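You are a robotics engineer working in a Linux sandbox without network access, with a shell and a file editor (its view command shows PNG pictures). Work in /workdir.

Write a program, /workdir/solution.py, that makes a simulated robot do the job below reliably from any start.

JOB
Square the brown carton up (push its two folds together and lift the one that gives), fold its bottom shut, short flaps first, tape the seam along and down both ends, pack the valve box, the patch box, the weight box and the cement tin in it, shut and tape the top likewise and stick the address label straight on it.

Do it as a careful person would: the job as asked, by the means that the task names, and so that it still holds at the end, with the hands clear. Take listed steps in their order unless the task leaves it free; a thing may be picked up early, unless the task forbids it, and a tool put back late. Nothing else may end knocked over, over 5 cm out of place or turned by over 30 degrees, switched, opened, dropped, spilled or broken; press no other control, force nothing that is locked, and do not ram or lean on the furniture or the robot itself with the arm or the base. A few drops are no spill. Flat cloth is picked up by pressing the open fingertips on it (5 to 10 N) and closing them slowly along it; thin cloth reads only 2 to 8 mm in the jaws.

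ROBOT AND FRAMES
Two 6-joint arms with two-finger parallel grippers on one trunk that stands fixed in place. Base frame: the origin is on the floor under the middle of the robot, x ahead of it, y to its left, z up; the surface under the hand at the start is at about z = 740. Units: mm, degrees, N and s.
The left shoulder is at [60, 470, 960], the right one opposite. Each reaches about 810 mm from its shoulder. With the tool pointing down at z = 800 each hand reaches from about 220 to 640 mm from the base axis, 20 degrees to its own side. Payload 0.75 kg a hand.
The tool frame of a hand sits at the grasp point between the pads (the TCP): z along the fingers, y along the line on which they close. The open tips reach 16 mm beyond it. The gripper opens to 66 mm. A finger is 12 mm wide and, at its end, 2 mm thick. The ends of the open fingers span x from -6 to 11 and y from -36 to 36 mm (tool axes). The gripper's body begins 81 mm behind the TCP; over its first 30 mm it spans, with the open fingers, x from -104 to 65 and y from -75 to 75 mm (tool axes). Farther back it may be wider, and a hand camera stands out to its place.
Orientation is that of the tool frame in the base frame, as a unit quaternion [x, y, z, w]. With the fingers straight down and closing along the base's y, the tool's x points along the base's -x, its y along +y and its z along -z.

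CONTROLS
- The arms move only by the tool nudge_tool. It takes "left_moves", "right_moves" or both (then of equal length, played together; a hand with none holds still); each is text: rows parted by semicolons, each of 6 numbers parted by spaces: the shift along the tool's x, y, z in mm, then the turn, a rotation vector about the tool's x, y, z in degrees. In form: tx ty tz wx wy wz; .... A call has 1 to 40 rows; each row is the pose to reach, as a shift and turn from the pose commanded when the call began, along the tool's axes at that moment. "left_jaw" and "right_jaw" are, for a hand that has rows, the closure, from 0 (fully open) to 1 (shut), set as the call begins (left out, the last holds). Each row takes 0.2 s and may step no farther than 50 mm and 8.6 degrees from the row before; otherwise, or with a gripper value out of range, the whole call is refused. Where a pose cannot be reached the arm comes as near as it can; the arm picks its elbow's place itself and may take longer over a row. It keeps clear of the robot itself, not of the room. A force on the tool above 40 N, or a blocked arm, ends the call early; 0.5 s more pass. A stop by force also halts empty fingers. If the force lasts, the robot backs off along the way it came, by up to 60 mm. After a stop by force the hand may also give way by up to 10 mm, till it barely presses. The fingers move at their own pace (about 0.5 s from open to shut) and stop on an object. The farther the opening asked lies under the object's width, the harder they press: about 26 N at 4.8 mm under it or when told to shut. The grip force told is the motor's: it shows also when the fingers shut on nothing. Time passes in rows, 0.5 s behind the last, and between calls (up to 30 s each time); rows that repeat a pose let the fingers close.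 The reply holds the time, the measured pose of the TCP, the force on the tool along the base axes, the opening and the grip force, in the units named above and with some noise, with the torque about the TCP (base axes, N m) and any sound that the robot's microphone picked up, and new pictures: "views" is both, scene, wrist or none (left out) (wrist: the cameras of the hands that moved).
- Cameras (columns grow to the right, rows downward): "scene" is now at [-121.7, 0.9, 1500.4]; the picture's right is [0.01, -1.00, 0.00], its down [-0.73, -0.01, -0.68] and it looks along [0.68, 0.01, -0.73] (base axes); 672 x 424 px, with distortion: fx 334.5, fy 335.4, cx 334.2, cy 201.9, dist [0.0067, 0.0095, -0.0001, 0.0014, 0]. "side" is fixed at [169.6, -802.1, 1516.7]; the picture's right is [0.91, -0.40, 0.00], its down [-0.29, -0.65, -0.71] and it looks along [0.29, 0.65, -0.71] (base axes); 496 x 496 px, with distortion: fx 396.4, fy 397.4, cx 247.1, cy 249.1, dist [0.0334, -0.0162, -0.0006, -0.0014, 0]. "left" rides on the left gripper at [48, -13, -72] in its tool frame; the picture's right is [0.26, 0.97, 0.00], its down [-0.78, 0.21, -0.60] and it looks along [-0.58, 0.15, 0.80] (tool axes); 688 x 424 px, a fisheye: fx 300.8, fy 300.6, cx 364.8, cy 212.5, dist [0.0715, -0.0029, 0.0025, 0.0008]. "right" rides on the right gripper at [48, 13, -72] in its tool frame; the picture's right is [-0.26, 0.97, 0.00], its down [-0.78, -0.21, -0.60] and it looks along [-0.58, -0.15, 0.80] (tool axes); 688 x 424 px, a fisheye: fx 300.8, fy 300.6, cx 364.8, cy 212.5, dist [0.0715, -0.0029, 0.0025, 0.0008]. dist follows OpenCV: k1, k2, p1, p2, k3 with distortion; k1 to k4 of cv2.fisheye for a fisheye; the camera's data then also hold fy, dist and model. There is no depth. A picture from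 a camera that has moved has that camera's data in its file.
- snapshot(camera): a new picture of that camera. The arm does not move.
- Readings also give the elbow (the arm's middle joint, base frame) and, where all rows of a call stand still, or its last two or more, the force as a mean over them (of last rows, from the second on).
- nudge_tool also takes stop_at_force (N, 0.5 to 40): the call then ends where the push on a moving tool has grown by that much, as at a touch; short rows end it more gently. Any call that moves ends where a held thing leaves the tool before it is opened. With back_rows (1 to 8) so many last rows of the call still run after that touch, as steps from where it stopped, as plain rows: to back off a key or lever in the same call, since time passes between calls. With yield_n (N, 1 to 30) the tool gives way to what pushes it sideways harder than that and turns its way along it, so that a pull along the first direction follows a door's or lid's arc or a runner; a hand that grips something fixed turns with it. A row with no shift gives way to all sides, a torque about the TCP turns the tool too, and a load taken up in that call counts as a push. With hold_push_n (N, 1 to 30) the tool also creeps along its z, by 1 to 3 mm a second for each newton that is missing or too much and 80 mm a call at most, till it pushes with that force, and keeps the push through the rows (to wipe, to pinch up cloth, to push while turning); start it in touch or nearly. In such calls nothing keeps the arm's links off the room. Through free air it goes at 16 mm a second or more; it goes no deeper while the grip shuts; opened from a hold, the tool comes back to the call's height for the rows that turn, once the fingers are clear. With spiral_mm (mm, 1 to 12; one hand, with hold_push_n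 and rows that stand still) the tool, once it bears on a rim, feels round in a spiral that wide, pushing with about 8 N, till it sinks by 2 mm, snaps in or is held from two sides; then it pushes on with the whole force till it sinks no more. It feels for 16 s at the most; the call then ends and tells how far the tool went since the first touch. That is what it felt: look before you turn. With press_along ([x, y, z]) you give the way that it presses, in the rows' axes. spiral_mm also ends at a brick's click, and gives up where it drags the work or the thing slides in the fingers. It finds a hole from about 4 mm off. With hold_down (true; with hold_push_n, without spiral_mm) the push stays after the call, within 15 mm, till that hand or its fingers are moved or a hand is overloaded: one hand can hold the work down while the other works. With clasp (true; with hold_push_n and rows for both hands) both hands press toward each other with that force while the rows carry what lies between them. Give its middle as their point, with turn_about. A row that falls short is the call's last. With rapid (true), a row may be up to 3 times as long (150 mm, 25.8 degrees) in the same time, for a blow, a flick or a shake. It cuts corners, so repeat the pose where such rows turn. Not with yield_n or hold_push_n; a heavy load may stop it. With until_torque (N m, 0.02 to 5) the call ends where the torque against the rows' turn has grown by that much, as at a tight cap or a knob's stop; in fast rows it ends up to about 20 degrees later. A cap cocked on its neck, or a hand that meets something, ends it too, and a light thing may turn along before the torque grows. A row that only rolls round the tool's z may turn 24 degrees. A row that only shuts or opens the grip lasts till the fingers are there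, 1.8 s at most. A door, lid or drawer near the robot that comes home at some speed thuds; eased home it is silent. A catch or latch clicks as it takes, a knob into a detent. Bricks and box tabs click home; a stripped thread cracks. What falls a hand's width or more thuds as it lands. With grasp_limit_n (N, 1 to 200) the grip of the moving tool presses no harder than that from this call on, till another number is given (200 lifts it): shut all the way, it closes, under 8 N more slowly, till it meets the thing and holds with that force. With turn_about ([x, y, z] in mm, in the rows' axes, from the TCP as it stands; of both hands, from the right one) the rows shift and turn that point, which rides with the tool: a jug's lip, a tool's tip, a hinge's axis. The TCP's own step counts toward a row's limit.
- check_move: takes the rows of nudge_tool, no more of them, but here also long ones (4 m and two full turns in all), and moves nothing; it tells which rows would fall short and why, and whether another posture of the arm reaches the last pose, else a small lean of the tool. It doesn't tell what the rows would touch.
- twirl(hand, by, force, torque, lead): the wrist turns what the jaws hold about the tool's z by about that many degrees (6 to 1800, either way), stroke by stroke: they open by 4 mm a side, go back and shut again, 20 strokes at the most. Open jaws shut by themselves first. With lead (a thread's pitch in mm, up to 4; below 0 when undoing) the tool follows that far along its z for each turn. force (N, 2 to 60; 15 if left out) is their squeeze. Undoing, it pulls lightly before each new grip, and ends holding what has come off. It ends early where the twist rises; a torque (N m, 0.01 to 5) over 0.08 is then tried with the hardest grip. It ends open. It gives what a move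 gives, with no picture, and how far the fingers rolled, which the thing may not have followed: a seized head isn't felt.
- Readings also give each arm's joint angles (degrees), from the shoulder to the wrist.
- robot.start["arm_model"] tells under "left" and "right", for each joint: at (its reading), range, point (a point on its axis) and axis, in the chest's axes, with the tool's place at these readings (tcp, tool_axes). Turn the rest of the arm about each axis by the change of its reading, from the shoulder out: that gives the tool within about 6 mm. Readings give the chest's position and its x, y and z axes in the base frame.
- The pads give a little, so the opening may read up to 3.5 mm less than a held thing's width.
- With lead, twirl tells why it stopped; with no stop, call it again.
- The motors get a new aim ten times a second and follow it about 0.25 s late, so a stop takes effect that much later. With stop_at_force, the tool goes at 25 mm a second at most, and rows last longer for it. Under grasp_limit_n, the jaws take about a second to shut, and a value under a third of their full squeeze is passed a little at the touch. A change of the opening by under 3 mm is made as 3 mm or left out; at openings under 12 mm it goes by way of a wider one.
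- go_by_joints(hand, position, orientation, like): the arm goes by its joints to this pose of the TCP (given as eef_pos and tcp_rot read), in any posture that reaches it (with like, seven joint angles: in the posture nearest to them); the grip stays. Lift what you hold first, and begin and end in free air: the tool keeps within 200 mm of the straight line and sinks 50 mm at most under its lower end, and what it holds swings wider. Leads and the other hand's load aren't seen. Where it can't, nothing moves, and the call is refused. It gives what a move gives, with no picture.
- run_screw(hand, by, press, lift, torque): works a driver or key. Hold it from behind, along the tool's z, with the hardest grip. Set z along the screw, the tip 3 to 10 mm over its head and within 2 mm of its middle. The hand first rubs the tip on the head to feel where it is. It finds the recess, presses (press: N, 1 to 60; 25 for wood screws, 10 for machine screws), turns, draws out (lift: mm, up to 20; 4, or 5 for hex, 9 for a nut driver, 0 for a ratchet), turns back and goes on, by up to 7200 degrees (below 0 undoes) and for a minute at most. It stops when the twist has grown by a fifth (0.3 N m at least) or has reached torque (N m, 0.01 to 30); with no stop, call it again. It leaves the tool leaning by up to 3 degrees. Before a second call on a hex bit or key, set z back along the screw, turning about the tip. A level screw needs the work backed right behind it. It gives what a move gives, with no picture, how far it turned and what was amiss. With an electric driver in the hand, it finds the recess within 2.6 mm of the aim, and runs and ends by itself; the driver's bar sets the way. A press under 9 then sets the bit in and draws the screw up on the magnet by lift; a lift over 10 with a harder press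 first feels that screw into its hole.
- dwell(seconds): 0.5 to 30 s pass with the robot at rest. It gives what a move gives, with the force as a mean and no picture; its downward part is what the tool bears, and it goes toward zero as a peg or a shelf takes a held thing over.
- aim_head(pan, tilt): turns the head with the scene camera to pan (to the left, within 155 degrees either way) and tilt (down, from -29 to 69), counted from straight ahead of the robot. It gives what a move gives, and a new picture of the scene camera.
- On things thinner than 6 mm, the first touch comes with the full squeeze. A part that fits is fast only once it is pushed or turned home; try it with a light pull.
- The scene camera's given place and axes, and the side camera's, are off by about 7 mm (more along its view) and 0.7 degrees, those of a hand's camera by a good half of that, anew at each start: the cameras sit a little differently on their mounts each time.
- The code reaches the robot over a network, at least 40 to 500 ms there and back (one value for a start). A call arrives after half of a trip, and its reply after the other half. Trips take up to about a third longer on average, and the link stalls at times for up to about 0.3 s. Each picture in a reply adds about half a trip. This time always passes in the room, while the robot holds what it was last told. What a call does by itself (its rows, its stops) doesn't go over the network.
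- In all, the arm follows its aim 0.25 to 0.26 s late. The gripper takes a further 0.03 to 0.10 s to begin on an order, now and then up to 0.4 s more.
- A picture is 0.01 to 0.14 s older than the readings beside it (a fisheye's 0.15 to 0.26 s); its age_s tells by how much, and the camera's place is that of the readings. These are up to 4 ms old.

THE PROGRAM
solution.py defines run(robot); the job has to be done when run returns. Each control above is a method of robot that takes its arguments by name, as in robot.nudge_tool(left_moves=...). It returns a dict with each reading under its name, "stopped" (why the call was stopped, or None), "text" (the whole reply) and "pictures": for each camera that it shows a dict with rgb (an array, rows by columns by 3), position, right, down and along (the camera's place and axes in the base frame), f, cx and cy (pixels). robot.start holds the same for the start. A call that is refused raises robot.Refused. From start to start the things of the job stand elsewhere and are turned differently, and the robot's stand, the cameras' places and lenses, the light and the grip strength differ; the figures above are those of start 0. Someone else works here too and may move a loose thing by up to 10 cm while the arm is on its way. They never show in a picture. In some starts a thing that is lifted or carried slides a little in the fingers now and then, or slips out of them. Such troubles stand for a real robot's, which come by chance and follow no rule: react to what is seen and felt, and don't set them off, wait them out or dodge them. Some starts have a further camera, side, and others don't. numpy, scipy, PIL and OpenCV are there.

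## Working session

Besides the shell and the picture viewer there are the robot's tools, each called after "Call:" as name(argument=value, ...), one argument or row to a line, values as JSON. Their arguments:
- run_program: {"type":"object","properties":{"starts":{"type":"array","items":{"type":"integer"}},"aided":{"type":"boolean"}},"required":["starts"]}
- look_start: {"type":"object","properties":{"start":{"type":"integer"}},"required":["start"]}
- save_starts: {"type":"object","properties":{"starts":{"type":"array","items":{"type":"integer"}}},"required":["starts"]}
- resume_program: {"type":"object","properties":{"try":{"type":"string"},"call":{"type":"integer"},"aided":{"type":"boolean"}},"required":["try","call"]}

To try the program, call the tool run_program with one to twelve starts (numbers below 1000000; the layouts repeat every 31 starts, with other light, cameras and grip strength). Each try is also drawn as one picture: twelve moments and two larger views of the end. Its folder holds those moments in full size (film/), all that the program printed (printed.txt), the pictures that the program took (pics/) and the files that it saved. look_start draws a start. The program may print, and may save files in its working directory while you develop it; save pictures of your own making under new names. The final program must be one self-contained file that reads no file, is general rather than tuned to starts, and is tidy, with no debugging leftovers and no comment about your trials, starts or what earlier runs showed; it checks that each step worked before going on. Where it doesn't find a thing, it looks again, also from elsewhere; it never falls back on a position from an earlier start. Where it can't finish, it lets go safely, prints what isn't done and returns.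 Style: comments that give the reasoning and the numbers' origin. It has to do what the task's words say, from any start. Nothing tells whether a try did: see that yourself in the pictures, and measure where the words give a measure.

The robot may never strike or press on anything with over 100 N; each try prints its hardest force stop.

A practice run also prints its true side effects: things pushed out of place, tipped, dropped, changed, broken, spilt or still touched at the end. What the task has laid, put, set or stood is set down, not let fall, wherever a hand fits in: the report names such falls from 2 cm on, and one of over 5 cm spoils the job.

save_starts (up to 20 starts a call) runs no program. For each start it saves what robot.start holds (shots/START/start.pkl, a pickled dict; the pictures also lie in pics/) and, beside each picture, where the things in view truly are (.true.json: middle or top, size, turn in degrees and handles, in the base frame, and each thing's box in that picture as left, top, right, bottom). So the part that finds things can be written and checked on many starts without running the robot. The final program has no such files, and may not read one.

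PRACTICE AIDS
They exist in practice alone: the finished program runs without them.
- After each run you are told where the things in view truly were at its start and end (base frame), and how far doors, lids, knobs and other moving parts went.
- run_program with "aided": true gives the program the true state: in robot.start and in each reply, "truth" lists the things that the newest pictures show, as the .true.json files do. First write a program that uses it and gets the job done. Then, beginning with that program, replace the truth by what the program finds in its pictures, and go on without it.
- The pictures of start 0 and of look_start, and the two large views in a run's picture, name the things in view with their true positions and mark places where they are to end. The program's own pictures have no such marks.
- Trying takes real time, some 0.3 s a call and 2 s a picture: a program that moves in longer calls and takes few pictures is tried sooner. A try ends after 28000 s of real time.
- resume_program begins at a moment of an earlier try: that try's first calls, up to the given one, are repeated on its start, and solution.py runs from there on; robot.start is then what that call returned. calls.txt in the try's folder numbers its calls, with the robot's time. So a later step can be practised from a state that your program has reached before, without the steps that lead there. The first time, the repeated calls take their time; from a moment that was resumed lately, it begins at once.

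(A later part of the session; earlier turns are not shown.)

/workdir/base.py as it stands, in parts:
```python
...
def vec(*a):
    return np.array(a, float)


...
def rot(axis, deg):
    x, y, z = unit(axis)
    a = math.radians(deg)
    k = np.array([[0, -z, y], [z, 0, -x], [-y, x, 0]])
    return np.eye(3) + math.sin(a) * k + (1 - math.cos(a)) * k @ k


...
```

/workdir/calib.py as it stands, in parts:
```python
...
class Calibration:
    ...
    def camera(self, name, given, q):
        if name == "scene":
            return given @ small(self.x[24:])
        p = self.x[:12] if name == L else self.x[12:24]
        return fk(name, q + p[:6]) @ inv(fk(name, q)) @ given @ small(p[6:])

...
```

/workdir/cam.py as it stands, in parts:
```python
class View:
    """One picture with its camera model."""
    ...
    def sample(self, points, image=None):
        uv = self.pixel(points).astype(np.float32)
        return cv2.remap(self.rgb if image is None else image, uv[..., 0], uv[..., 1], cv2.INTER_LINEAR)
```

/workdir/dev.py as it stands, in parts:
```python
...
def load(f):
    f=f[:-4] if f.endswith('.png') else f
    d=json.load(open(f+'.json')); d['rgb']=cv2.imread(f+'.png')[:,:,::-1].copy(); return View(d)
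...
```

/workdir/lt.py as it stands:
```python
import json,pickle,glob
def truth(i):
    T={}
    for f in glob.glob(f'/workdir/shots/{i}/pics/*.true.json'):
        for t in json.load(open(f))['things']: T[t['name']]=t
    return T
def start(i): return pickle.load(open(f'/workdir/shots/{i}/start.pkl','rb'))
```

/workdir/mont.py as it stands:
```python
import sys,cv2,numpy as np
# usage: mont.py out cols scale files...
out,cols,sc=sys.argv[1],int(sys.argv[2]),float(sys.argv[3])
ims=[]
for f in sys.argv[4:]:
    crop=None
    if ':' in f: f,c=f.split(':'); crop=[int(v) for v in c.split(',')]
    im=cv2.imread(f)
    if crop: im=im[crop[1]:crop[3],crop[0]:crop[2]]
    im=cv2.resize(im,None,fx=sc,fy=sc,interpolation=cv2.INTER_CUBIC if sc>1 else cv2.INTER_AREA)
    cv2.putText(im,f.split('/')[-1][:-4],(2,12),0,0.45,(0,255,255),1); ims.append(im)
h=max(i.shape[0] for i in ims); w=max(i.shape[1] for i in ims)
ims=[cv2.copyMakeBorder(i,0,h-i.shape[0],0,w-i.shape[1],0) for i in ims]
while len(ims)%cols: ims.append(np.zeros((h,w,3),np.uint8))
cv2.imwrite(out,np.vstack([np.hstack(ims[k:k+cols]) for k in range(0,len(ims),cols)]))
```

```bash
cd /workdir && cat xb.py exp12.py mk.py dry.py last.sh
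```

```text
# ---- experiment helpers
LOG = open("log.txt", "w")
def log(*a):
    print(*a, file=LOG); LOG.flush()
np.set_printoptions(precision=1, suppress=True, linewidth=200)
import pickle
def slack(h, q):
    e, w, t = links(h, q); s = SHOULDER[h]
    out = rot(Z, MIRROR[h] * q[0])[:, 0]
    fore, hand = (e + w) / 2, w + 110 * t[:3, 2]
    g2 = ((s + e) / 2 + fore + hand - 3 * s) @ out / 1000; g3 = (fore + hand - 2 * e) @ out / 1000
    return vec(0, 1.55 * g2, 0.7 * g3, 0, 0, 0), vec(0.2, 0.62 + 0.5 * abs(g2), 0.46, 0.3, 0.3, 0.3)
class Bot:
    def __init__(s, robot, st=None, n=0):
        s.r = robot; s.n = n - 1; s.T = {}
        s.take(robot.start)
        if st and "raw" in st:
            s.cmd, s.raw, s.side, s.bias = st["cmd"], st["raw"], st["side"], st["bias"]
        else:
            s.cmd = {h: s.pose[h].copy() for h in (L, R)}; s.raw = dict(s.cmd)
            s.side = {h: np.zeros(6) for h in (L, R)}; s.bias = {h: np.zeros(6) for h in (L, R)}
            for h in (L, R): s.jump(h, s.pose[h], s.q[h])
    def jump(s, h, t, near=None):
        q = ik(h, t, s.q[h] if near is None else near); sag, db = slack(h, q)
        s.side[h] = np.clip((q - s.q[h]) / 0.3, -1, 1); s.bias[h] = np.zeros(6)
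        qc = q - sag + s.side[h] * db
        s.cmd[h] = t; s.raw[h] = c = fk(h, qc)
        return s.call("go_by_joints", hand=h, position=c[:3, 3].tolist(), orientation=Rotation.from_matrix(c[:3, :3]).as_quat().tolist(), like=np.insert(qc, 2, 0).tolist())
    def take(s, o):
        s.o = {**getattr(s, "o", {}), **o}; s.n += 1
        if L + "_eef_pos" in o:
            s.pose = {h: pose(o[h + "_eef_pos"], Rotation.from_quat(o[h + "_tcp_rot"]).as_matrix()) for h in (L, R)}
            s.q = {h: np.delete(np.array(o[h + "_joint angles"], float), 2) for h in (L, R)}
        if o.get("pictures"):
            s.T = {t["name"]: t for t in o.get("truth", [])}; s.pics = o["pictures"]
        if hasattr(s, "cmd"):
            if o.get("stopped"):
                log("STOP", o["stopped"][:200])
                for h in (L, R):
                    s.cmd[h] = s.pose[h].copy(); s.raw[h] = s.pose[h].copy(); s.bias[h] = np.zeros(6)
            pickle.dump(dict(cmd=s.cmd, raw=s.raw, side=s.side, bias=s.bias), open("cmd%03d.pkl" % s.n, "wb"))
            pickle.dump(({k: v for k, v in s.o.items() if k != "pictures"}, s.T), open("obs%03d.pkl" % s.n, "wb"))
            extra = [l for l in o["text"].split("\n") if not l.startswith(("t:", "left_", "right_", "chest", "head", "left joints", "right joints", "taken", "stop"))]
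            if extra: log("  #%d" % s.n, extra)
        return o
    def call(s, name, **kw):
        return s.take(getattr(s.r, name)(**kw))
    def send(s, paths, **kw):
        n = max(len(p) for p in paths.values())
        views = kw.pop("views", None)
        if views: n += 3
        raw = {}; want = {}
        for h, p in paths.items():
            p = want[h] = (list(p) + [p[-1]] * n)[:n]
            q = ik(h, s.cmd[h], s.q[h]); raw[h] = [s.raw[h]]
            if q is None: q = s.q[h]
            for k, t in enumerate(p):
                q2 = ik(h, t, q)
                assert q2 is not None and np.abs(q2 - q).max() < 70, "path %s row %d: %s -> %s at %s" % (h, k, q, q2, t[:3, 3])
                s.side[h] = np.clip(s.side[h] + (q2 - q) / 0.15, -1, 1)
                s.bias[h] = s.bias[h] * np.exp(-np.abs(q2 - q).max() / 40)
                sag, db = slack(h, q2); q = q2
                raw[h].append(fk(h, q - sag + s.side[h] * db + s.bias[h]))
        rows = []
        for k in range(n):
            m = max(math.ceil(max(d / 49, r / 8.4, 1)) for d, r in (gap(raw[h][k], raw[h][k + 1]) for h in raw))
            rows += [({h: blend(raw[h][k], raw[h][k + 1], (i + 1) / m) for h in raw}, k) for i in range(m)]
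        for i in range(0, len(rows), 40):
            part = rows[i:i + 40]; args = {}
            for h in paths:
                c = inv(s.raw[h])
                args[h + "_moves"] = ";".join(" ".join("%.3f" % v for v in np.r_[(c @ r[h])[:3, 3], logr((c @ r[h])[:3, :3])]) for r, _ in part)
                s.raw[h] = part[-1][0][h]; s.cmd[h] = want[h][part[-1][1]]
            if views and i + 40 >= len(rows): args["views"] = views
            o = s.take(s.r.nudge_tool(**args, **kw))
            if o["stopped"]:
                assert "stop_at_force" in kw
                break
            assert "out of reach" not in o["text"]
        return o
    def settle(s, hands, **kw):
        for h in hands:
            e = ik(h, s.cmd[h], s.q[h]) - s.q[h]
            for j in range(6):
                if abs(e[j]) > 0.12:
                    if e[j] * s.side[h][j] > 0: s.bias[h][j] += e[j]
                    s.side[h][j] = np.sign(e[j])
        return s.send({h: [s.cmd[h]] * 2 for h in hands}, **kw)
    def line(s, a, b, mm=40, deg=8):
        d, r = gap(a, b)
        n = max(1, math.ceil(max(d / mm, r / deg)))
        return [blend(a, b, (i + 1) / n) for i in range(n)]
    def joint_path(s, h, t):
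        q0 = ik(h, s.cmd[h], s.q[h]); q1 = ik(h, t, q0)
        assert q1 is not None, "no ik %s %s" % (h, t)
        n = 2
        while True:
            p = [fk(h, q0 + (q1 - q0) * i / n) for i in range(n + 1)]
            if all(gap(a, b)[0] < 45 and gap(a, b)[1] < 8 for a, b in zip(p, p[1:])): return p[1:]
            n += 1
    def goto(s, t, **kw):
        return s.send({h: s.joint_path(h, p) for h, p in t.items()}, **kw)
    def move(s, t, mm=30, deg=6, fix=0, **kw):
        views = kw.pop("views", None)
        o = s.send({h: s.line(s.cmd[h], p, mm, deg) for h, p in t.items()}, views=None if fix else views, **kw)
        for k in range(fix):
            o = s.settle(list(t), views=views if k == fix - 1 else None)
        return o
    def jaw(s, h, mm, rows=4, **kw):
        return s.send({h: [s.cmd[h]] * rows}, **{h + "_jaw": float(np.clip(1 - mm / 66, 0, 1))}, **kw)
    def rep(s, tag="", hands=(L, R)):
        for h in hands:
            log("#%d" % s.n, tag, h[0], "at", s.pose[h][:3, 3], "err", s.pose[h][:3, 3] - s.cmd[h][:3, 3], logr(s.pose[h][:3, :3] @ s.cmd[h][:3, :3].T), "F", s.o.get(h + "_ft_force"), "w", s.o.get(h + "_grip_width"), s.o.get(h + "_finger_force"))
    def tru(s, *names):
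        for n in names:
            t = s.T.get(n)
            log("   ", n, t and {k: v for k, v in t.items() if k in ("centre", "yaw", "tilt", "handles", "foot_top_z", "top")})
    def carton(s):
        out = []
        for n, t in sorted(s.T.items()):
            if n.startswith("brown carton"):
                k = "".join(w[0] for w in n.split()[2:]) if "back" not in n else "K" + "".join(w[0] for w in n.split()[3:])
                if "now" in t: out.append("%s=%d" % (k, t["now"]) + (str([int(v) for v in t["centre"]]) if "wall" in n else ""))
                elif "centre" in t: out.append("C%s y%d t%d" % ([int(v) for v in t["centre"]], t["yaw"], t["tilt"]))
        log("    #%d carton" % s.n, " ".join(out))

CAM = {L: pose((48, -13, -72), axes((-0.58, 0.15, 0.80), vec(-0.78, 0.21, -0.60))), R: pose((48, 13, -72), axes((-0.58, -0.15, 0.80), vec(-0.78, -0.21, -0.60)))}
def look(h, eye, target, far):
    return pose(eye, axes(np.subtract(target, eye), np.array(far, float))) @ inv(CAM[h])
def down(p, yaw=0):
    return pose(p, rot(Z, yaw) @ axes(-Z, Y))
def tipat(p, z, x):
    r = axes(z, x=np.array(x, float))
    return pose(np.array(p, float) - 16 * r[:, 2], r)
def lean(deg, d):
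    return -Z * math.cos(math.radians(deg)) + unit(d) * math.sin(math.radians(deg))
def state(b):
    b.call("snapshot", camera="scene")
def gun_frame(t):
    r = rot(Z, t["yaw"])
    return pose(np.array(t["centre"]) + r @ vec(141.5, -50.5, 0), r)
def gun_grip(phi, x, z=-5):
    return pose((x, 33, z), axes(lean(phi, X), Y))
def gun_at(p, alpha, travel=-X):
    a = math.radians(alpha); t = unit(travel)
    xg = -t * math.cos(a) - Z * math.sin(a); zg = np.cross(Z, t)
    return pose(p, np.column_stack([xg, np.cross(zg, xg), zg]))

def truth_carton(T):
    """Frame of the carton (x long: right->left wall, y: front->back wall, z: bottom->top) and wall angle from the truth."""
    th = None
    for n, s in (("left", 1), ("right", 1), ("back", -1)):
        t = T.get("brown carton %s wall" % n)
        if t: th = t["now"] if s > 0 else 180 - t["now"]
    if th is None: th = 90
    c, s = math.cos(math.radians(th)), math.sin(math.radians(th))
    v = vec(-c, s, 0); n = vec(s, c, 0)
    mid = {"front": -85 * v - 1.75 * Y, "back": 85 * v + 1.75 * Y, "left": 120 * X + 1.75 * n, "right": -120 * X - 1.75 * n}
    a, b = [], []
    for k, m in mid.items():
        t = T.get("brown carton" if k == "front" else "brown carton %s wall" % k)
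        if t: a.append(m); b.append(t["centre"])
        for e, sg in (("top", 1), ("bottom", -1)):
            t = T.get("brown carton %s %s flap" % (k, e))
            if t: a.append(m + sg * Z * (51 if k in ("front", "back") else 47)); b.append(t["pivot"])
    a, b = np.array(a), np.array(b, float)
    r = Rotation.align_vectors(b - b.mean(0), a - a.mean(0))[0].as_matrix()
    return pose(b.mean(0) - r @ a.mean(0), r), th
def kt(b, tag=""):
    state(b); K, th = truth_carton(b.T)
    fl = " ".join("%s%s=%d" % (k[0] if k != "back" else "k", e[0], b.T["brown carton %s %s flap" % (k, e)]["now"]) for e in ("bottom", "top") for k in ("left", "right", "front", "back") if "brown carton %s %s flap" % (k, e) in b.T)
    log("    #%d %s K" % (b.n, tag), K[:3, 3], "l", K[:3, 0] * 10, "h", K[:3, 2] * 10, "th %.0f" % th, fl)
    return K
def clasp_poses(K, jaw, up, tilt, half, off=(0, 0, 0)):
    """Hands on the end walls; jaw: direction (carton frame) of the line of the two tips; up: side toward which the wrists are raised (and where the mount is)."""
    out = {}
    for h, s in ((L, 1), (R, -1)):
        s = s * (1 if K[1, 0] > 0 else -1)
        z = -s * X * math.cos(math.radians(abs(tilt))) - np.sign(tilt or 1) * np.array(up) * math.sin(math.radians(abs(tilt)))
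        out[h] = K @ tipat(s * half * X + np.array(off, float), z, -np.array(up, float))
    return out
def clasp2(K, mount, half, off=(0, 0, 0), tw=0, th=0):
    """Tips spread along the carton's y. mount: +-1, side (carton z) of the camera mount. tw: wrists raised toward +y, th: toward +z."""
    out = {}
    for h, s in ((L, 1), (R, -1)):
        s = s * (1 if K[1, 0] > 0 else -1)
        z = -s * X - math.tan(math.radians(tw)) * Y - math.tan(math.radians(th)) * Z
        out[h] = K @ tipat(s * half * X + np.array(off, float), z, -mount * Z)
    return out
def flap_tip(K, side, end, ang, r, gap=3.5, along=0):
    """Point on the outer face of a flap. side: outward normal of its wall (carton frame), end: +-1 (carton z)."""
    side = np.array(side, float); short = abs(side[0]) > 0.5
    hinge = side * (121.75 if short else 86.75) + end * Z * (47 if short else 51) + along * np.cross(Z, side)
    a = math.radians(ang)
    d = end * Z * math.cos(a) - side * math.sin(a); n = side * math.cos(a) + end * Z * math.sin(a)
    return at(K, hinge + r * d + gap * n)
def run(robot):
    b = Bot(robot)
    shots = []
    for k in range(len(SURVEY)):
        b.goto({h: survey_pose(h, k) for h in (L, R)}, views="wrist")
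        shots += [(h, View(b.pics[h]), b.q[h]) for h in (L, R)]
        if k == 1:
            b.call("aim_head", pan=-8, tilt=52); b.call("dwell", seconds=0.5); b.call("snapshot", camera="scene"); shots.append(("scene", View(b.pics["scene"]), None)); T = b.T
    c = Calibration(); t0 = time.time()
    log(c.fit(shots), c.report, time.time() - t0); log(c.x)
    pickle.dump(([(n, {k: v for k, v in vars(v).items()}, q) for n, v, q in shots], c.x, T), open("shots.pkl", "wb"))
# usage: mk.py exp.py [run call]  -> builds solution.py for an experiment, with the commanded poses at that call
import sys,pickle,glob
src=''.join(open(f).read() for f in ['base.py','cam.py','calib.py','xb.py'])
if len(sys.argv)>2:
    d=glob.glob(f'runs/{int(sys.argv[2]):03d}_*')[0]; n=int(sys.argv[3])
    c=pickle.load(open(f'{d}/cmd{n:03d}.pkl','rb'))
    src+='\nRES=dict(st=%s,n=%d)\n'%('{'+','.join('%r:{%s}'%(k,','.join('%r:np.array(%r)'%(h,t.tolist()) for h,t in v.items())) for k,v in c.items())+'}' if 'raw' in c else None,n)
    print(d,n)
else: src+='\nRES={}\n'
open('solution.py','w').write(src+open(sys.argv[1]).read())
# usage: dry.py run call : runs solution.py on an ideal kinematic mock that begins at that moment (truth frozen)
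import sys,pickle,glob,os,runpy,numpy as np
exec(open('/workdir/base.py').read())
d=glob.glob(f'/workdir/runs/{int(sys.argv[1]):03d}_*')[0]; n=int(sys.argv[2])
cmd=pickle.load(open(f'{d}/cmd{n:03d}.pkl','rb'))
cmd=cmd.get('raw',cmd)
fs=[f for f in sorted(glob.glob(f'{d}/obs*.pkl')) if int(f[-7:-4])>=n]
if fs: o,T=pickle.load(open(fs[0],'rb'))
else:
    o={}; T={'brown carton':dict(name='brown carton',centre=[385,-42,876]),'brown carton back wall':dict(name='brown carton back wall',centre=[551,-93,876],now=92),'brown carton left wall':dict(name='brown carton left wall',centre=[499,50,876],now=88),'brown carton right wall':dict(name='brown carton right wall',centre=[437,-185,876],now=88)}
class Mock:
    class Refused(Exception): pass
    def __init__(s):
        s.q={h:(np.delete(np.array(o[h+'_joint angles'],float),2) if o else ik(h,cmd[h])) for h in (L,R)}; s.start=s.reply()
    def reply(s):
        r=dict(text='taken',stopped=None,pictures={'x':0},truth=list(T.values()))
        for h in (L,R):
            s.q[h]=ik(h,cmd[h],s.q[h])
            r.update({h+'_eef_pos':cmd[h][:3,3],h+'_tcp_rot':Rotation.from_matrix(cmd[h][:3,:3]).as_quat(),h+'_joint angles':np.insert(s.q[h],2,0),h+'_ft_force':[0,0,0],h+'_grip_width':20,h+'_finger_force':0})
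        return r
    def nudge_tool(s,**k):
        for h in (L,R):
            if h+'_moves' in k:
                c=cmd[h]; last=np.eye(4)
                for row in k[h+'_moves'].split(';'):
                    v=np.array(row.split(),float); t=pose(v[:3],rotv(v[3:])); g=gap(last,t); assert g[0]<50 and g[1]<8.6,g
                    last=t; cmd[h]=c@t; s.q[h]=ik(h,cmd[h],s.q[h])
        return s.reply()
    def go_by_joints(s,hand,position,orientation,like=None):
        cmd[hand]=pose(position,Rotation.from_quat(orientation).as_matrix()); s.q[hand]=np.delete(like,2); return s.reply()
    def __getattr__(s,n): return lambda **k: s.reply()
os.makedirs('/tmp/dry',exist_ok=True); os.chdir('/tmp/dry')
try: runpy.run_path('/workdir/solution.py')['run'](Mock()); print('dry ok')
except Exception as e:
    import traceback; print([ (f.lineno,f.line[:110]) for f in traceback.extract_tb(e.__traceback__) if f.name=='run'], repr(e)[:300])
#!/bin/bash
cd /workdir; D=$(ls -d runs/* | tail -1); ln -sfn $D cur; echo $D $(date +%H:%M); cat $D/log.txt 2>/dev/null | cut -c1-${1:-260}; tail -5 $D/printed.txt | cut -c1-300; ls $D/pics/ | grep png | sed 's/.png//' | tr '\n' ' ' | tail -c ${2:-500}
```

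Call:
run_program(
  starts=[8,3],
  aided=true,
)

```text
start 8: the program ran to its end; ended at 35 s after 13 calls; force stops 0; side effects: none; picture: runs/038_start8/film.png
truly, at the start (base frame, mm): brown carton middle [393.0, -13.0, 742.0], turned -90.0 degrees; valve box middle [305.0, 192.0, 761.0], turned -29.0 degrees; brown carton inside top [349.0, -13.0, 828.0], turned -90.0 degrees; patch box middle [346.0, 364.0, 756.0], turned -57.0 degrees; weight box middle [446.0, 322.0, 757.0], turned -13.0 degrees; cement tin middle [467.0, 173.0, 766.0], turned -117.0 degrees; address label middle [568.0, 277.0, 815.0], turned -107.0 degrees; brown carton left wall middle [394.0, 22.0, 749.0], turned to 2.0 degrees (shut 90.0, open 0.0); brown carton left bottom flap middle [304.0, 23.0, 749.0], turned to 0.0 degrees (shut 90.0, open 0.0); brown carton front bottom flap middle [300.0, -12.0, 742.0], turned to 0.0 degrees (shut 90.0, open 0.0); brown carton left top flap middle [484.0, 21.0, 749.0], turned to 0.0 degrees (shut 90.0, open 0.0); brown carton front top flap middle [487.0, -14.0, 742.0], turned to 0.0 degrees (shut 90.0, open 0.0); brown carton back wall middle [392.0, -183.0, 752.0], turned to 178.0 degrees (shut 90.0, open 0.0); brown carton back bottom flap middle [298.0, -182.0, 752.0], turned to 0.0 degrees (shut 90.0, open 0.0); spare tape roll middle [470.0, 450.0, 764.0], turned -90.0 degrees; brown carton back top flap middle [486.0, -184.0, 752.0], turned to 0.0 degrees (shut 90.0, open 0.0)
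truly, at the end (base frame, mm): brown carton middle [393.0, -13.0, 742.0], turned -90.0 degrees; valve box middle [305.0, 192.0, 761.0], turned -29.0 degrees; brown carton inside top [349.0, -13.0, 828.0], turned -90.0 degrees; patch box middle [346.0, 364.0, 756.0], turned -57.0 degrees; weight box middle [446.0, 322.0, 757.0], turned -13.0 degrees; cement tin middle [467.0, 173.0, 766.0], turned -117.0 degrees; address label middle [568.0, 277.0, 815.0], turned -107.0 degrees; brown carton back wall middle [392.0, -183.0, 752.0], turned to 178.0 degrees (shut 90.0, open 0.0); brown carton back top flap middle [486.0, -184.0, 752.0], turned to 0.0 degrees (shut 90.0, open 0.0); brown carton back bottom flap middle [298.0, -182.0, 752.0], turned to 0.0 degrees (shut 90.0, open 0.0); label feeder middle [593.0, 269.0, 777.0], turned -107.0 degrees; red tape gun middle [493.0, -432.0, 769.0], turned 31.0 degrees; spare tape roll middle [470.0, 450.0, 764.0], turned -90.0 degrees; brown carton left wall middle [394.0, 22.0, 749.0], turned to 2.0 degrees (shut 90.0, open 0.0); brown carton left top flap middle [484.0, 21.0, 749.0], turned to 0.0 degrees (shut 90.0, open 0.0); brown carton left bottom flap middle [304.0, 23.0, 749.0], turned to 0.0 degrees (shut 90.0, open 0.0)
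truly, parts that move: brown carton left wall turns from 90 (shut) to 0 (open) degrees: 2 at the start, 2 to 2 on the way, 2 at the end; brown carton left bottom flap turns from 90 (shut) to 0 (open) degrees: 0 at the start, 0 to 0 on the way, 0 at the end; brown carton front bottom flap turns from 90 (shut) to 0 (open) degrees: 0 at the start, 0 to 0 on the way, 0 at the end; brown carton left top flap turns from 90 (shut) to 0 (open) degrees: 0 at the start, 0 to 0 on the way, 0 at the end; brown carton front top flap turns from 90 (shut) to 0 (open) degrees: 0 at the start, 0 to 0 on the way, 0 at the end; brown carton back wall turns from 90 (shut) to 0 (open) degrees: 178 at the start, 178 to 178 on the way, 178 at the end; brown carton back bottom flap turns from 90 (shut) to 0 (open) degrees: 0 at the start, 0 to 0 on the way, 0 at the end; brown carton back top flap turns from 90 (shut) to 0 (open) degrees: 0 at the start, 0 to 0 on the way, 0 at the end

start 3: the program ran to its end; ended at 39 s after 13 calls; force stops 0; side effects: none; picture: runs/038_start3/film.png
truly, at the start (base frame, mm): brown carton middle [413.0, -130.0, 742.0], turned -80.0 degrees; valve box middle [333.0, 50.0, 761.0], turned -160.0 degrees; brown carton inside top [369.0, -138.0, 828.0], turned -80.0 degrees; patch box middle [353.0, 274.0, 756.0], turned -58.0 degrees; weight box middle [472.0, 72.0, 757.0], turned -147.0 degrees; cement tin middle [344.0, 153.0, 766.0], turned 13.0 degrees; address label middle [579.0, 173.0, 815.0], turned -105.0 degrees; brown carton left bottom flap middle [318.0, -112.0, 749.0], turned to 0.0 degrees (shut 90.0, open 0.0); brown carton front bottom flap middle [321.0, -147.0, 742.0], turned to 0.0 degrees (shut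 90.0, open 0.0); brown carton back bottom flap middle [352.0, -314.0, 752.0], turned to 0.0 degrees (shut 90.0, open 0.0); brown carton left wall middle [407.0, -95.0, 749.0], turned to 2.0 degrees (shut 90.0, open 0.0); brown carton back wall middle [444.0, -297.0, 752.0], turned to 178.0 degrees (shut 90.0, open 0.0); brown carton left top flap middle [495.0, -79.0, 749.0], turned to 0.0 degrees (shut 90.0, open 0.0); brown carton front top flap middle [505.0, -113.0, 742.0], turned to 0.0 degrees (shut 90.0, open 0.0); brown carton back top flap middle [536.0, -280.0, 752.0], turned to 0.0 degrees (shut 90.0, open 0.0)
truly, at the end (base frame, mm): brown carton middle [413.0, -130.0, 742.0], turned -80.0 degrees; valve box middle [333.0, 50.0, 761.0], turned -160.0 degrees; brown carton inside top [369.0, -138.0, 828.0], turned -80.0 degrees; patch box middle [353.0, 274.0, 756.0], turned -58.0 degrees; weight box middle [472.0, 72.0, 757.0], turned -147.0 degrees; cement tin middle [344.0, 153.0, 766.0], turned 13.0 degrees; address label middle [579.0, 173.0, 815.0], turned -105.0 degrees; brown carton back wall middle [444.0, -297.0, 752.0], turned to 178.0 degrees (shut 90.0, open 0.0); brown carton back bottom flap middle [352.0, -314.0, 752.0], turned to 0.0 degrees (shut 90.0, open 0.0); spare tape roll middle [470.0, 350.0, 764.0], turned -90.0 degrees; brown carton back top flap middle [536.0, -280.0, 752.0], turned to 0.0 degrees (shut 90.0, open 0.0); brown carton front bottom flap middle [321.0, -147.0, 742.0], turned to 0.0 degrees (shut 90.0, open 0.0); brown carton left wall middle [407.0, -95.0, 749.0], turned to 2.0 degrees (shut 90.0, open 0.0); brown carton left bottom flap middle [318.0, -112.0, 749.0], turned to 0.0 degrees (shut 90.0, open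 0.0); brown carton front top flap middle [505.0, -113.0, 742.0], turned to 0.0 degrees (shut 90.0, open 0.0); brown carton left top flap middle [495.0, -79.0, 749.0], turned to 0.0 degrees (shut 90.0, open 0.0)
truly, parts that move: brown carton left bottom flap turns from 90 (shut) to 0 (open) degrees: 0 at the start, 0 to 0 on the way, 0 at the end; brown carton front bottom flap turns from 90 (shut) to 0 (open) degrees: 0 at the start, 0 to 0 on the way, 0 at the end; brown carton back bottom flap turns from 90 (shut) to 0 (open) degrees: 0 at the start, 0 to 0 on the way, 0 at the end; brown carton left wall turns from 90 (shut) to 0 (open) degrees: 2 at the start, 2 to 2 on the way, 2 at the end; brown carton back wall turns from 90 (shut) to 0 (open) degrees: 178 at the start, 178 to 178 on the way, 178 at the end; brown carton left top flap turns from 90 (shut) to 0 (open) degrees: 0 at the start, 0 to 0 on the way, 0 at the end; brown carton front top flap turns from 90 (shut) to 0 (open) degrees: 0 at the start, 0 to 0 on the way, 0 at the end; brown carton back top flap turns from 90 (shut) to 0 (open) degrees: 0 at the start, 0 to 0 on the way, 0 at the end
```

```bash
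cd /workdir && for d in $(ls -d runs/* | tail -2); do echo $d; cat $d/log.txt | cut -c1-300; done; cat exp2.py exp9.py exp11.py exp7.py exp4.py
```

```text
runs/038_start3
0.2779690582652744 {'ll': (1112, 0.17), 'lr': (943, 14.85), 'rr': (781, 0.24), 'ls': (187, 0.21), 'rs': (149, 0.2)} 44.99421000480652
[ 0.1 -0.2  0.1  1.  -0.9 -0.6 -1.7  2.1  5.2  0.  -0.2 -0.1 -0.7 -0.3  0.1  0.6  1.9  3.2  2.5 -0.4  1.1 -0.2 -0.1 -0.1 -9.9 -4.6  0.2  0.  -0.5 -0. ]
runs/038_start8
0.22998873351733967 {'rs': (182, 0.2), 'ls': (235, 0.18), 'll': (1024, 0.18), 'rr': (783, 0.2), 'lr': (1040, 0.54)} 35.52738285064697
[-0.2 -0.3  0.   0.1  0.3  6.1  5.2  2.5  6.9 -0.1  0.2  0.  -1.3  0.2 -1.1  4.1  1.5 -0.7  5.5 -0.5  3.3 -0.1 -0.5 -0.4 -0.7 -5.   1.3  0.5  0.4 -0.6]
def run(robot):
    b = Bot(robot)
    b.call("aim_head", pan=-5, tilt=55)
    yl, yr = 107, -303
    tl = tipat((393, yl + 28, 746), lean(22, -Y), Y)
    tr = tipat((391, yr - 18, 746), lean(25, Y), -Y)
    b.goto({L: shifted(tl, 120 * Z), R: shifted(tr, 120 * Z)})
    b.move({L: shifted(tl, 20 * Z), R: shifted(tr, 20 * Z)}, fix=1); b.rep()
    for k in range(8):
        b.move({L: shifted(b.cmd[L], -4 * Z), R: shifted(b.cmd[R], -4 * Z)}); b.rep("down")
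    zt = b.pose[R][2, 3]
    b.move({L: shifted(b.cmd[L], 4 * Z)})
    y0 = tr[1, 3]
    for h in (0, 3, 5, 7):
        t = pose((tr[0, 3], y0, zt + h), tr[:3, :3])
        b.move({R: t}, mm=8, fix=2); b.rep("h%d" % h, [R])
        for k in range(14):
            dz = np.clip(zt + h - b.pose[R][2, 3], -2, 2)
            b.move({R: shifted(b.cmd[R], 6 * Y + dz * Z)}, mm=3)
            if b.o["right_ft_force"][1] < -24 or b.o["stopped"]: break
        b.call("snapshot", camera="right"); b.rep("pushed"); b.carton()
        y0 = b.pose[R][1, 3] - 10
        c = b.cmd[R].copy()
        b.move({R: shifted(c, 45 * Z + 3 * Y)}, mm=5, views="scene"); b.rep("lifted", [R]); b.carton()
        if b.T.get("brown carton left wall", {}).get("now", 2) > 4: break
        b.move({R: c}, mm=8)
def run(robot):
    b = Bot(robot, **RES)
    K = kt(b)
    l = K[:3, 0]
    def at_(a, r=60, gap=3.5):
        return {R: tipat(flap_tip(K, -X, -1, a, r, gap), lean(45, l), l), L: tipat(flap_tip(K, X, -1, a, r, gap), lean(45, -l), -l)}
    def arc(angles, *more):
        ts = [at_(a) for a in angles] + list(more)
        return b.send({h: b.line(b.cmd[h], ts[0][h]) + [t[h] for t in ts[1:]] for h in (L, R)})
    arc(np.arange(0, 41, 10))
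    for hold in (0.5, 0.5, 0.5, 10, 30, 30):
        arc(np.arange(50, 131, 8)); b.call("dwell", seconds=hold); kt(b, "held %g" % hold)
        arc(np.arange(120, 39, -8)); kt(b, "released")
    for k in range(2):
        b.call("dwell", seconds=15); kt(b, "later")
def run(robot):
    b = Bot(robot, **RES)
    def frame(tag=""):
        K = kt(b, tag)
        if len(b.T) < 5 and b.n > 131: return pose((385, -110, 927))
        return pose(at(K, (0, 0, -51)), np.column_stack([K[:3, 1], K[:3, 0], Z]))
    W = frame()
    def short(W, a, r=60, gp=3.5):
        ar = math.radians(a); y, z = 121.75 - r * math.sin(ar) + gp * math.cos(ar), -4 + r * math.cos(ar) + gp * math.sin(ar)
        return {L: W @ tipat((0, y, z), lean(45, -Y), -Y), R: W @ tipat((0, -y, z), lean(45, Y), Y)}
    def through(ts, **kw):
        return b.send({h: b.line(b.cmd[h], ts[0][h]) + [t[h] for t in ts[1:]] for h in ts[0]}, **kw)
    through([short(W, a) for a in range(20, 116, 8)])
    W1 = pose((385, -110, 927))
    through([short(blend(W, W1, f), 115) for f in np.linspace(0, 1, 12)]); W = frame("dragged")
    if len(b.T) < 5: W = W1
    through([short(W, a) for a in range(110, 30, -10)]); W = frame() if len(b.T) > 5 else W1
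    def hold(a):
        ar = math.radians(a)
        return W @ tipat((-18, 121.75 - 55 * math.sin(ar) + 3.5 * math.cos(ar), -4 + 55 * math.cos(ar) + 3.5 * math.sin(ar)), lean(52, -Y), -Y)
    def strad(phi, tip, g):
        z = lean(phi, X); out = np.cross(z, Y) * np.sign(np.cross(z, Y)[0])
        return W @ tipat(np.array(tip, float) + g / 2 * out, z, -Y)
    def outer(a, r, gp=2, y=-62, s=1):
        ar = math.radians(a)
        return vec(s * (86.75 - r * math.sin(ar) + gp * math.cos(ar)), y, r * math.cos(ar) + gp * math.sin(ar))
    J = lambda g: 1 - g / 66
    b.goto({L: shifted(hold(60), 25 * Z), R: shifted(b.cmd[R], 70 * Z)}, left_jaw=1, right_jaw=J(40))
    b.send({L: b.line(b.cmd[L], hold(60)) + [hold(a) for a in range(70, 121, 10)]})
    b.goto({R: strad(25, (86.75 - 20, -62, 100), 40)})
    b.move({R: strad(15, (86.75 - 25, -62, 60), 40)}, mm=10)
    b.move({R: strad(8, (86.75 - 25, -62, -8), 40)}, mm=8); b.rep("down", [R]); kt(b)
    b.move({R: strad(8, (86.75 - 12, -62, -8), 13)}, mm=2, right_jaw=J(13), views="wrist"); b.rep("narrow", [R]); kt(b)
    b.send({R: [strad(p, (86.75 - 12 + 0.05 * p, -62, -9 + 0.16 * p), 13) for p in np.linspace(8, 48, 12)[1:]]}); b.rep("tilt", [R]); kt(b)
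    b.move({R: strad(48, outer(48, 8, 0), 0)}, mm=3, right_jaw=1); b.jaw(R, 0, views="wrist"); b.rep("pinch", [R]); W0 = W; W = frame()
    B = lambda a, gp=3, y=70: W @ tipat(outer(a, 60, gp, y, 1), unit(vec(0.3, -1.3, -1)), -Y)
    up = shifted(b.cmd[L], vec(0, 35, 105))
    b.send({L: b.line(b.cmd[L], up) + b.line(up, B(45, 30)) + b.line(B(45, 30), B(52), 6)}); b.rep("take", [L]); kt(b)
    b.jaw(R, 22)
    b.move({R: shifted(b.cmd[R], -12 * b.cmd[R][:3, 2] - 10 * W0[:3, 1])}, mm=6); b.move({R: shifted(b.cmd[R], -90 * W0[:3, 1] + 5 * Z)}, mm=15); b.rep("away", [R]); kt(b)
    b.send({L: [B(a) for a in np.linspace(52, 102, 11)]}); b.rep("shut", [L]); W = frame()
    A = lambda a, gp=4: W @ tipat(outer(a, 65, gp, -10, -1), unit(vec(0.25, 1.1, -1)), Y)
    b.move({R: shifted(b.cmd[R], vec(0, -40, 120))})
    b.goto({R: shifted(A(0, 25), 50 * Z)}, right_jaw=1)
    b.move({R: A(0, 25)}, mm=10); kt(b)
    for a0, a1 in ((0, 30), (30, 60), (60, 98)):
        b.send({R: b.line(b.cmd[R], A(a0), 8) + [A(a) for a in np.linspace(a0, a1, 7)[1:]]}); b.rep("near", [R]); kt(b)
    b.call("snapshot", camera="side")
def run(robot):
    b = Bot(robot, **RES)
    b.move({R: shifted(b.cmd[R], -90 * Y), L: shifted(b.cmd[L], vec(0, 60, 120))}, mm=20)
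    b.call("dwell", seconds=2)
    K = kt(b); th = truth_carton(b.T)[1]
    c, s = math.cos(math.radians(th)), math.sin(math.radians(th))
    # grip in a frame that has the back wall where the squared carton's would be
    Kb = shifted(K, K[:3, :3] @ vec(-85 * c, 85 * s - 85, 0))
    a = math.radians(35)
    H = pose((0, 86.75, -112), axes(vec(math.sin(a), 0, math.cos(a)), x=X))
    g = Kb @ H; pre = shifted(g, -60 * g[:3, 2])
    log(ik_all(R, g), ik_all(R, pre), b.q[R])
    b.move({R: pose((250, -270, 930), b.cmd[R][:3, :3])})
    b.goto({R: pre}); b.move({R: pre}, fix=1); b.rep("pre", [R]); kt(b)
    b.move({R: shifted(b.cmd[R], 60 * g[:3, 2])}, mm=12, views="wrist"); b.rep("in", [R])
    b.jaw(R, 0); b.rep("pinch", [R]); kt(b)
    K1 = pose((385, -120, 876), np.column_stack([Y, X, -Z]))
    for f, up in ((0.0, 30), (0.33, 70), (0.66, 65), (1, 30)):
        b.move({R: shifted(blend(Kb, K1, f), up * Z) @ H}, mm=15, deg=4); b.rep("tip", [R]); kt(b)
    b.move({R: K1 @ H}, mm=6); b.rep("down", [R]); kt(b)
    b.jaw(R, 40); b.move({R: shifted(b.cmd[R], -60 * b.cmd[R][:3, 2])}, mm=15); kt(b)
def run(robot):
    b = Bot(robot)
    b.call("aim_head", pan=-25, tilt=45)
    G = gun_frame(dict(centre=[464,-573,769],yaw=5)); H = gun_grip(50, -225)
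    g = G @ H
    b.goto({L: tipat((400, -30, 900), lean(25, -Y), Y), R: shifted(g, 110 * Z)}, right_jaw=0.25)
    b.move({R: shifted(g, 40 * Z)}, fix=1, views="wrist"); b.rep("above", [R])
    b.move({R: g}, mm=10, fix=1, views="wrist"); b.rep("at", [R])
    b.jaw(R, 0); b.rep("shut", [R])
    b.move({R: shifted(b.cmd[R], 60 * Z)}, mm=8, views="scene"); b.rep("lift", [R]); b.tru("red tape gun")
    b.move({R: shifted(b.cmd[R], 120 * Z)}, mm=15, views="scene"); b.rep("lift", [R]); b.tru("red tape gun")
    b.goto({R: gun_at((520, -400, 900), 60) @ H}, views="scene"); b.rep("up", [R]); b.tru("red tape gun")
    b.move({R: gun_at((520, -230, 800), 60) @ H, L: tipat((400, -75, 752), lean(30, -Y), Y)}, fix=1, views="both"); b.rep("over"); b.tru("red tape gun")
    b.call("snapshot", camera="side")
```

View /workdir/start0/pics/000_scene.png

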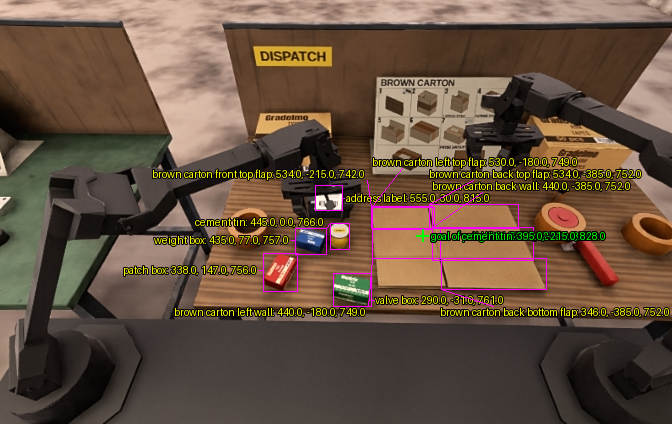

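```bash
cd /workdir && ls runs/038_start3/pics | head -50 | tr '\n' ' '; python3 mont.py v/a.png 4 0.5 $(ls runs/038_start3/pics/*_left.png | head -8) $(ls runs/038_start3/pics/*_right.png | head -8)
```

```text
000_left.json 000_left.png 000_right.json 000_right.png 000_scene.json 000_scene.png 000_side.json 000_side.png 003_left.json 003_left.png 003_right.json 003_right.png 005_left.json 005_left.png 005_right.json 005_right.png 006_scene.json 006_scene.png 008_scene.json 008_scene.png 009_left.json 009_left.png 009_right.json 009_right.png 010_left.json 010_left.png 010_right.json 010_right.png 012_left.json 012_left.png 012_right.json 012_right.png 013_left.json 013_left.png 013_right.json 013_right.png 015_left.json 015_left.png 015_right.json 015_right.png 017_left.json 017_left.png 017_right.json 017_right.png 
```

View /workdir/v/a.png

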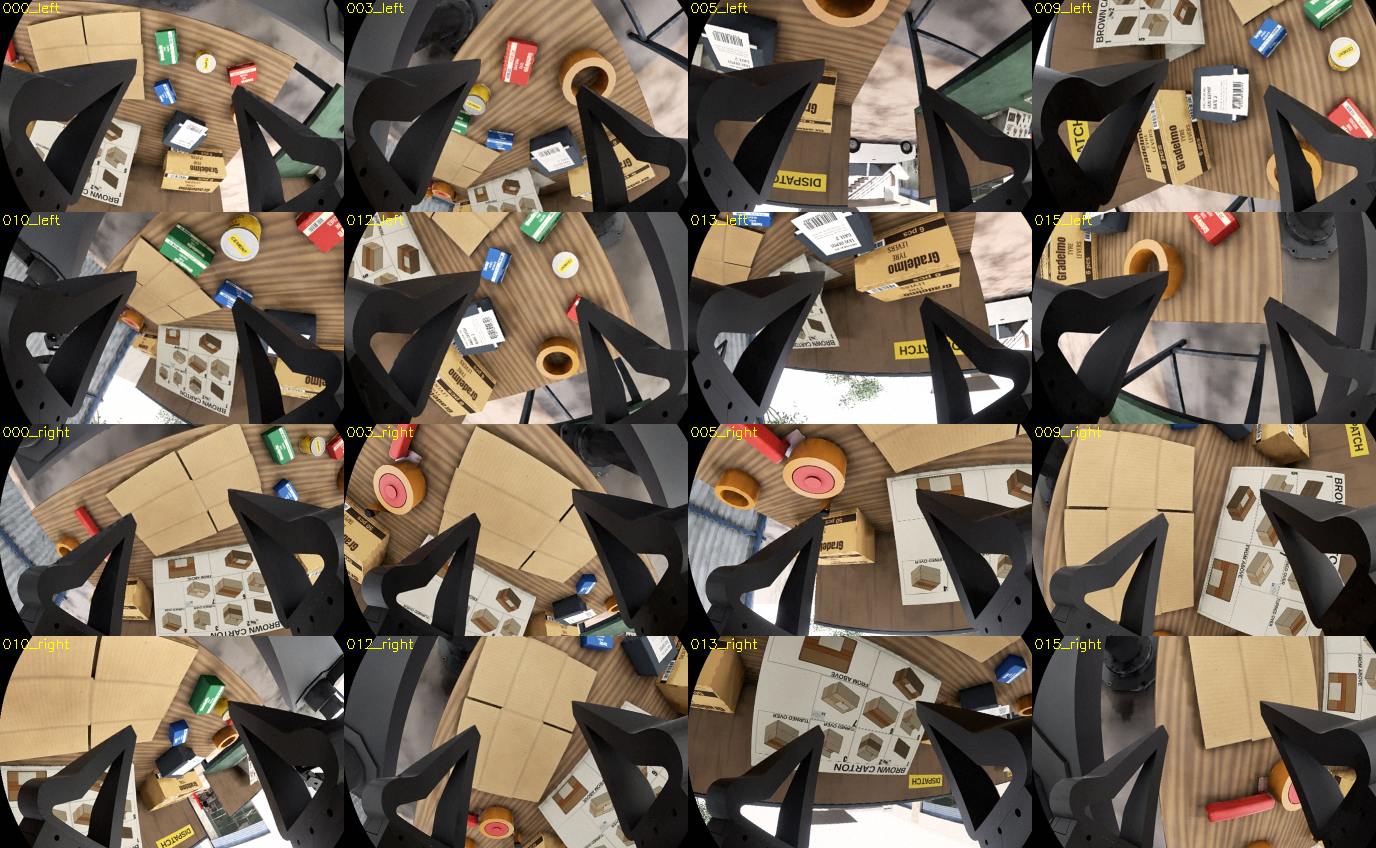

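```bash
cd /workdir && cat dev.py && cat > an7.py <<'E'
import pickle,sys
for f in ['base.py','cam.py','calib.py']: exec(open(f).read())
np.set_printoptions(precision=1,suppress=True,linewidth=200)
def loadshots(d):
    raw,x,T=pickle.load(open(d+'/shots.pkl','rb'))
    shots=[]
    for n,v,q in raw:
        w=View.__new__(View); w.__dict__.update(v); shots.append((n,w,q))
    return shots,x,T
if __name__=='__main__':
  for d in sys.argv[1:]:
    shots,x,T=loadshots(d)
    c=Calibration(x)
    tin=np.array(T['cement tin']['centre'],float); print(T['cement tin'], T['brown carton'])
    tiles=[]
    C=T['brown carton']; Rm=rot(Z,C['yaw'])
    for n,v,q in shots:
        v.pose=c.camera(n,v.pose,q)
        g=np.arange(-40,40,.5); a,b=np.meshgrid(g,g)
        col=[]
        for cen in (tin+vec(0,0,26), np.array(C['centre'])+Rm@vec(-120+170,51+85,0)*0+vec(0,0,9)+Rm@vec(-120+170+0,-136,0)*0+Rm@vec(50,-136,0)):
            im=v.sample(np.stack([cen[0]-b,cen[1]-a,np.full_like(a,cen[2])],-1))
            cv2.circle(im,(80,80),50,(255,0,0),1); cv2.drawMarker(im,(80,80),(255,0,0),0,20,1)
            col.append(im)
        tiles.append(np.vstack(col))
    im=np.vstack([np.hstack(tiles[:9]),np.hstack(tiles[9:]+[tiles[0]*0]*(18-len(tiles)))])
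    cv2.imwrite('v/a.png',im[...,::-1])
E
python3 an7.py runs/038_start8
```

```text
exec(open('/workdir/base.py').read()); exec(open('/workdir/cam.py').read())
import json,glob,pickle,os,sys
from lt import truth,start
np.set_printoptions(precision=1,suppress=True,linewidth=200)
def load(f):
    f=f[:-4] if f.endswith('.png') else f
    d=json.load(open(f+'.json')); d['rgb']=cv2.imread(f+'.png')[:,:,::-1].copy(); return View(d)
def ortho(v,z,x0,x1,y0,y1,s=2.0,grid=20):
    xs=np.arange(x1,x0,-1/s); ys=np.arange(y1,y0,-1/s)
    P=np.stack(np.broadcast_arrays(xs[:,None],ys[None,:],z*1.0),-1)
    im=v.sample(P)[:,:,::-1].copy()
    if grid:
        for x in range(int(np.ceil(x0/grid)*grid),int(x1),grid):
            r=min(int((x1-x)*s),im.shape[0]-1); im[r,::3]=(255,255,0); cv2.putText(im,str(x),(0,r),0,0.35,(0,255,255),1)
        for k,y in enumerate(range(int(np.ceil(y0/grid)*grid),int(y1),grid)):
            c=min(int((y1-y)*s),im.shape[1]-1); im[::3,c]=(255,255,0); cv2.putText(im,str(y),(c-12,10+10*(k%2)),0,0.35,(0,255,255),1)
    return im
def save(ims,name='a',cols=None):
    cols=cols or len(ims)
    h=max(i.shape[0] for i in ims); w=max(i.shape[1] for i in ims)
    ims=[cv2.copyMakeBorder(i,0,h-i.shape[0],0,w-i.shape[1],0) for i in ims]
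    while len(ims)%cols: ims.append(np.zeros((h,w,3),np.uint8))
    cv2.imwrite(f'/workdir/v/{name}.png',np.vstack([np.hstack(ims[k:k+cols]) for k in range(0,len(ims),cols)]))
{'name': 'cement tin', 'centre': [467.0, 173.0, 766.0], 'size': [50.0, 50.0, 52.0], 'yaw': -117.0, 'tilt': 0, 'foot_top_z': [740.0, 792.0]} {'name': 'brown carton', 'centre': [393.0, -13.0, 742.0], 'size': [240.0, 101.0, 4.0], 'yaw': -90.0, 'tilt': 0, 'foot_top_z': [740.0, 743.0]}
```

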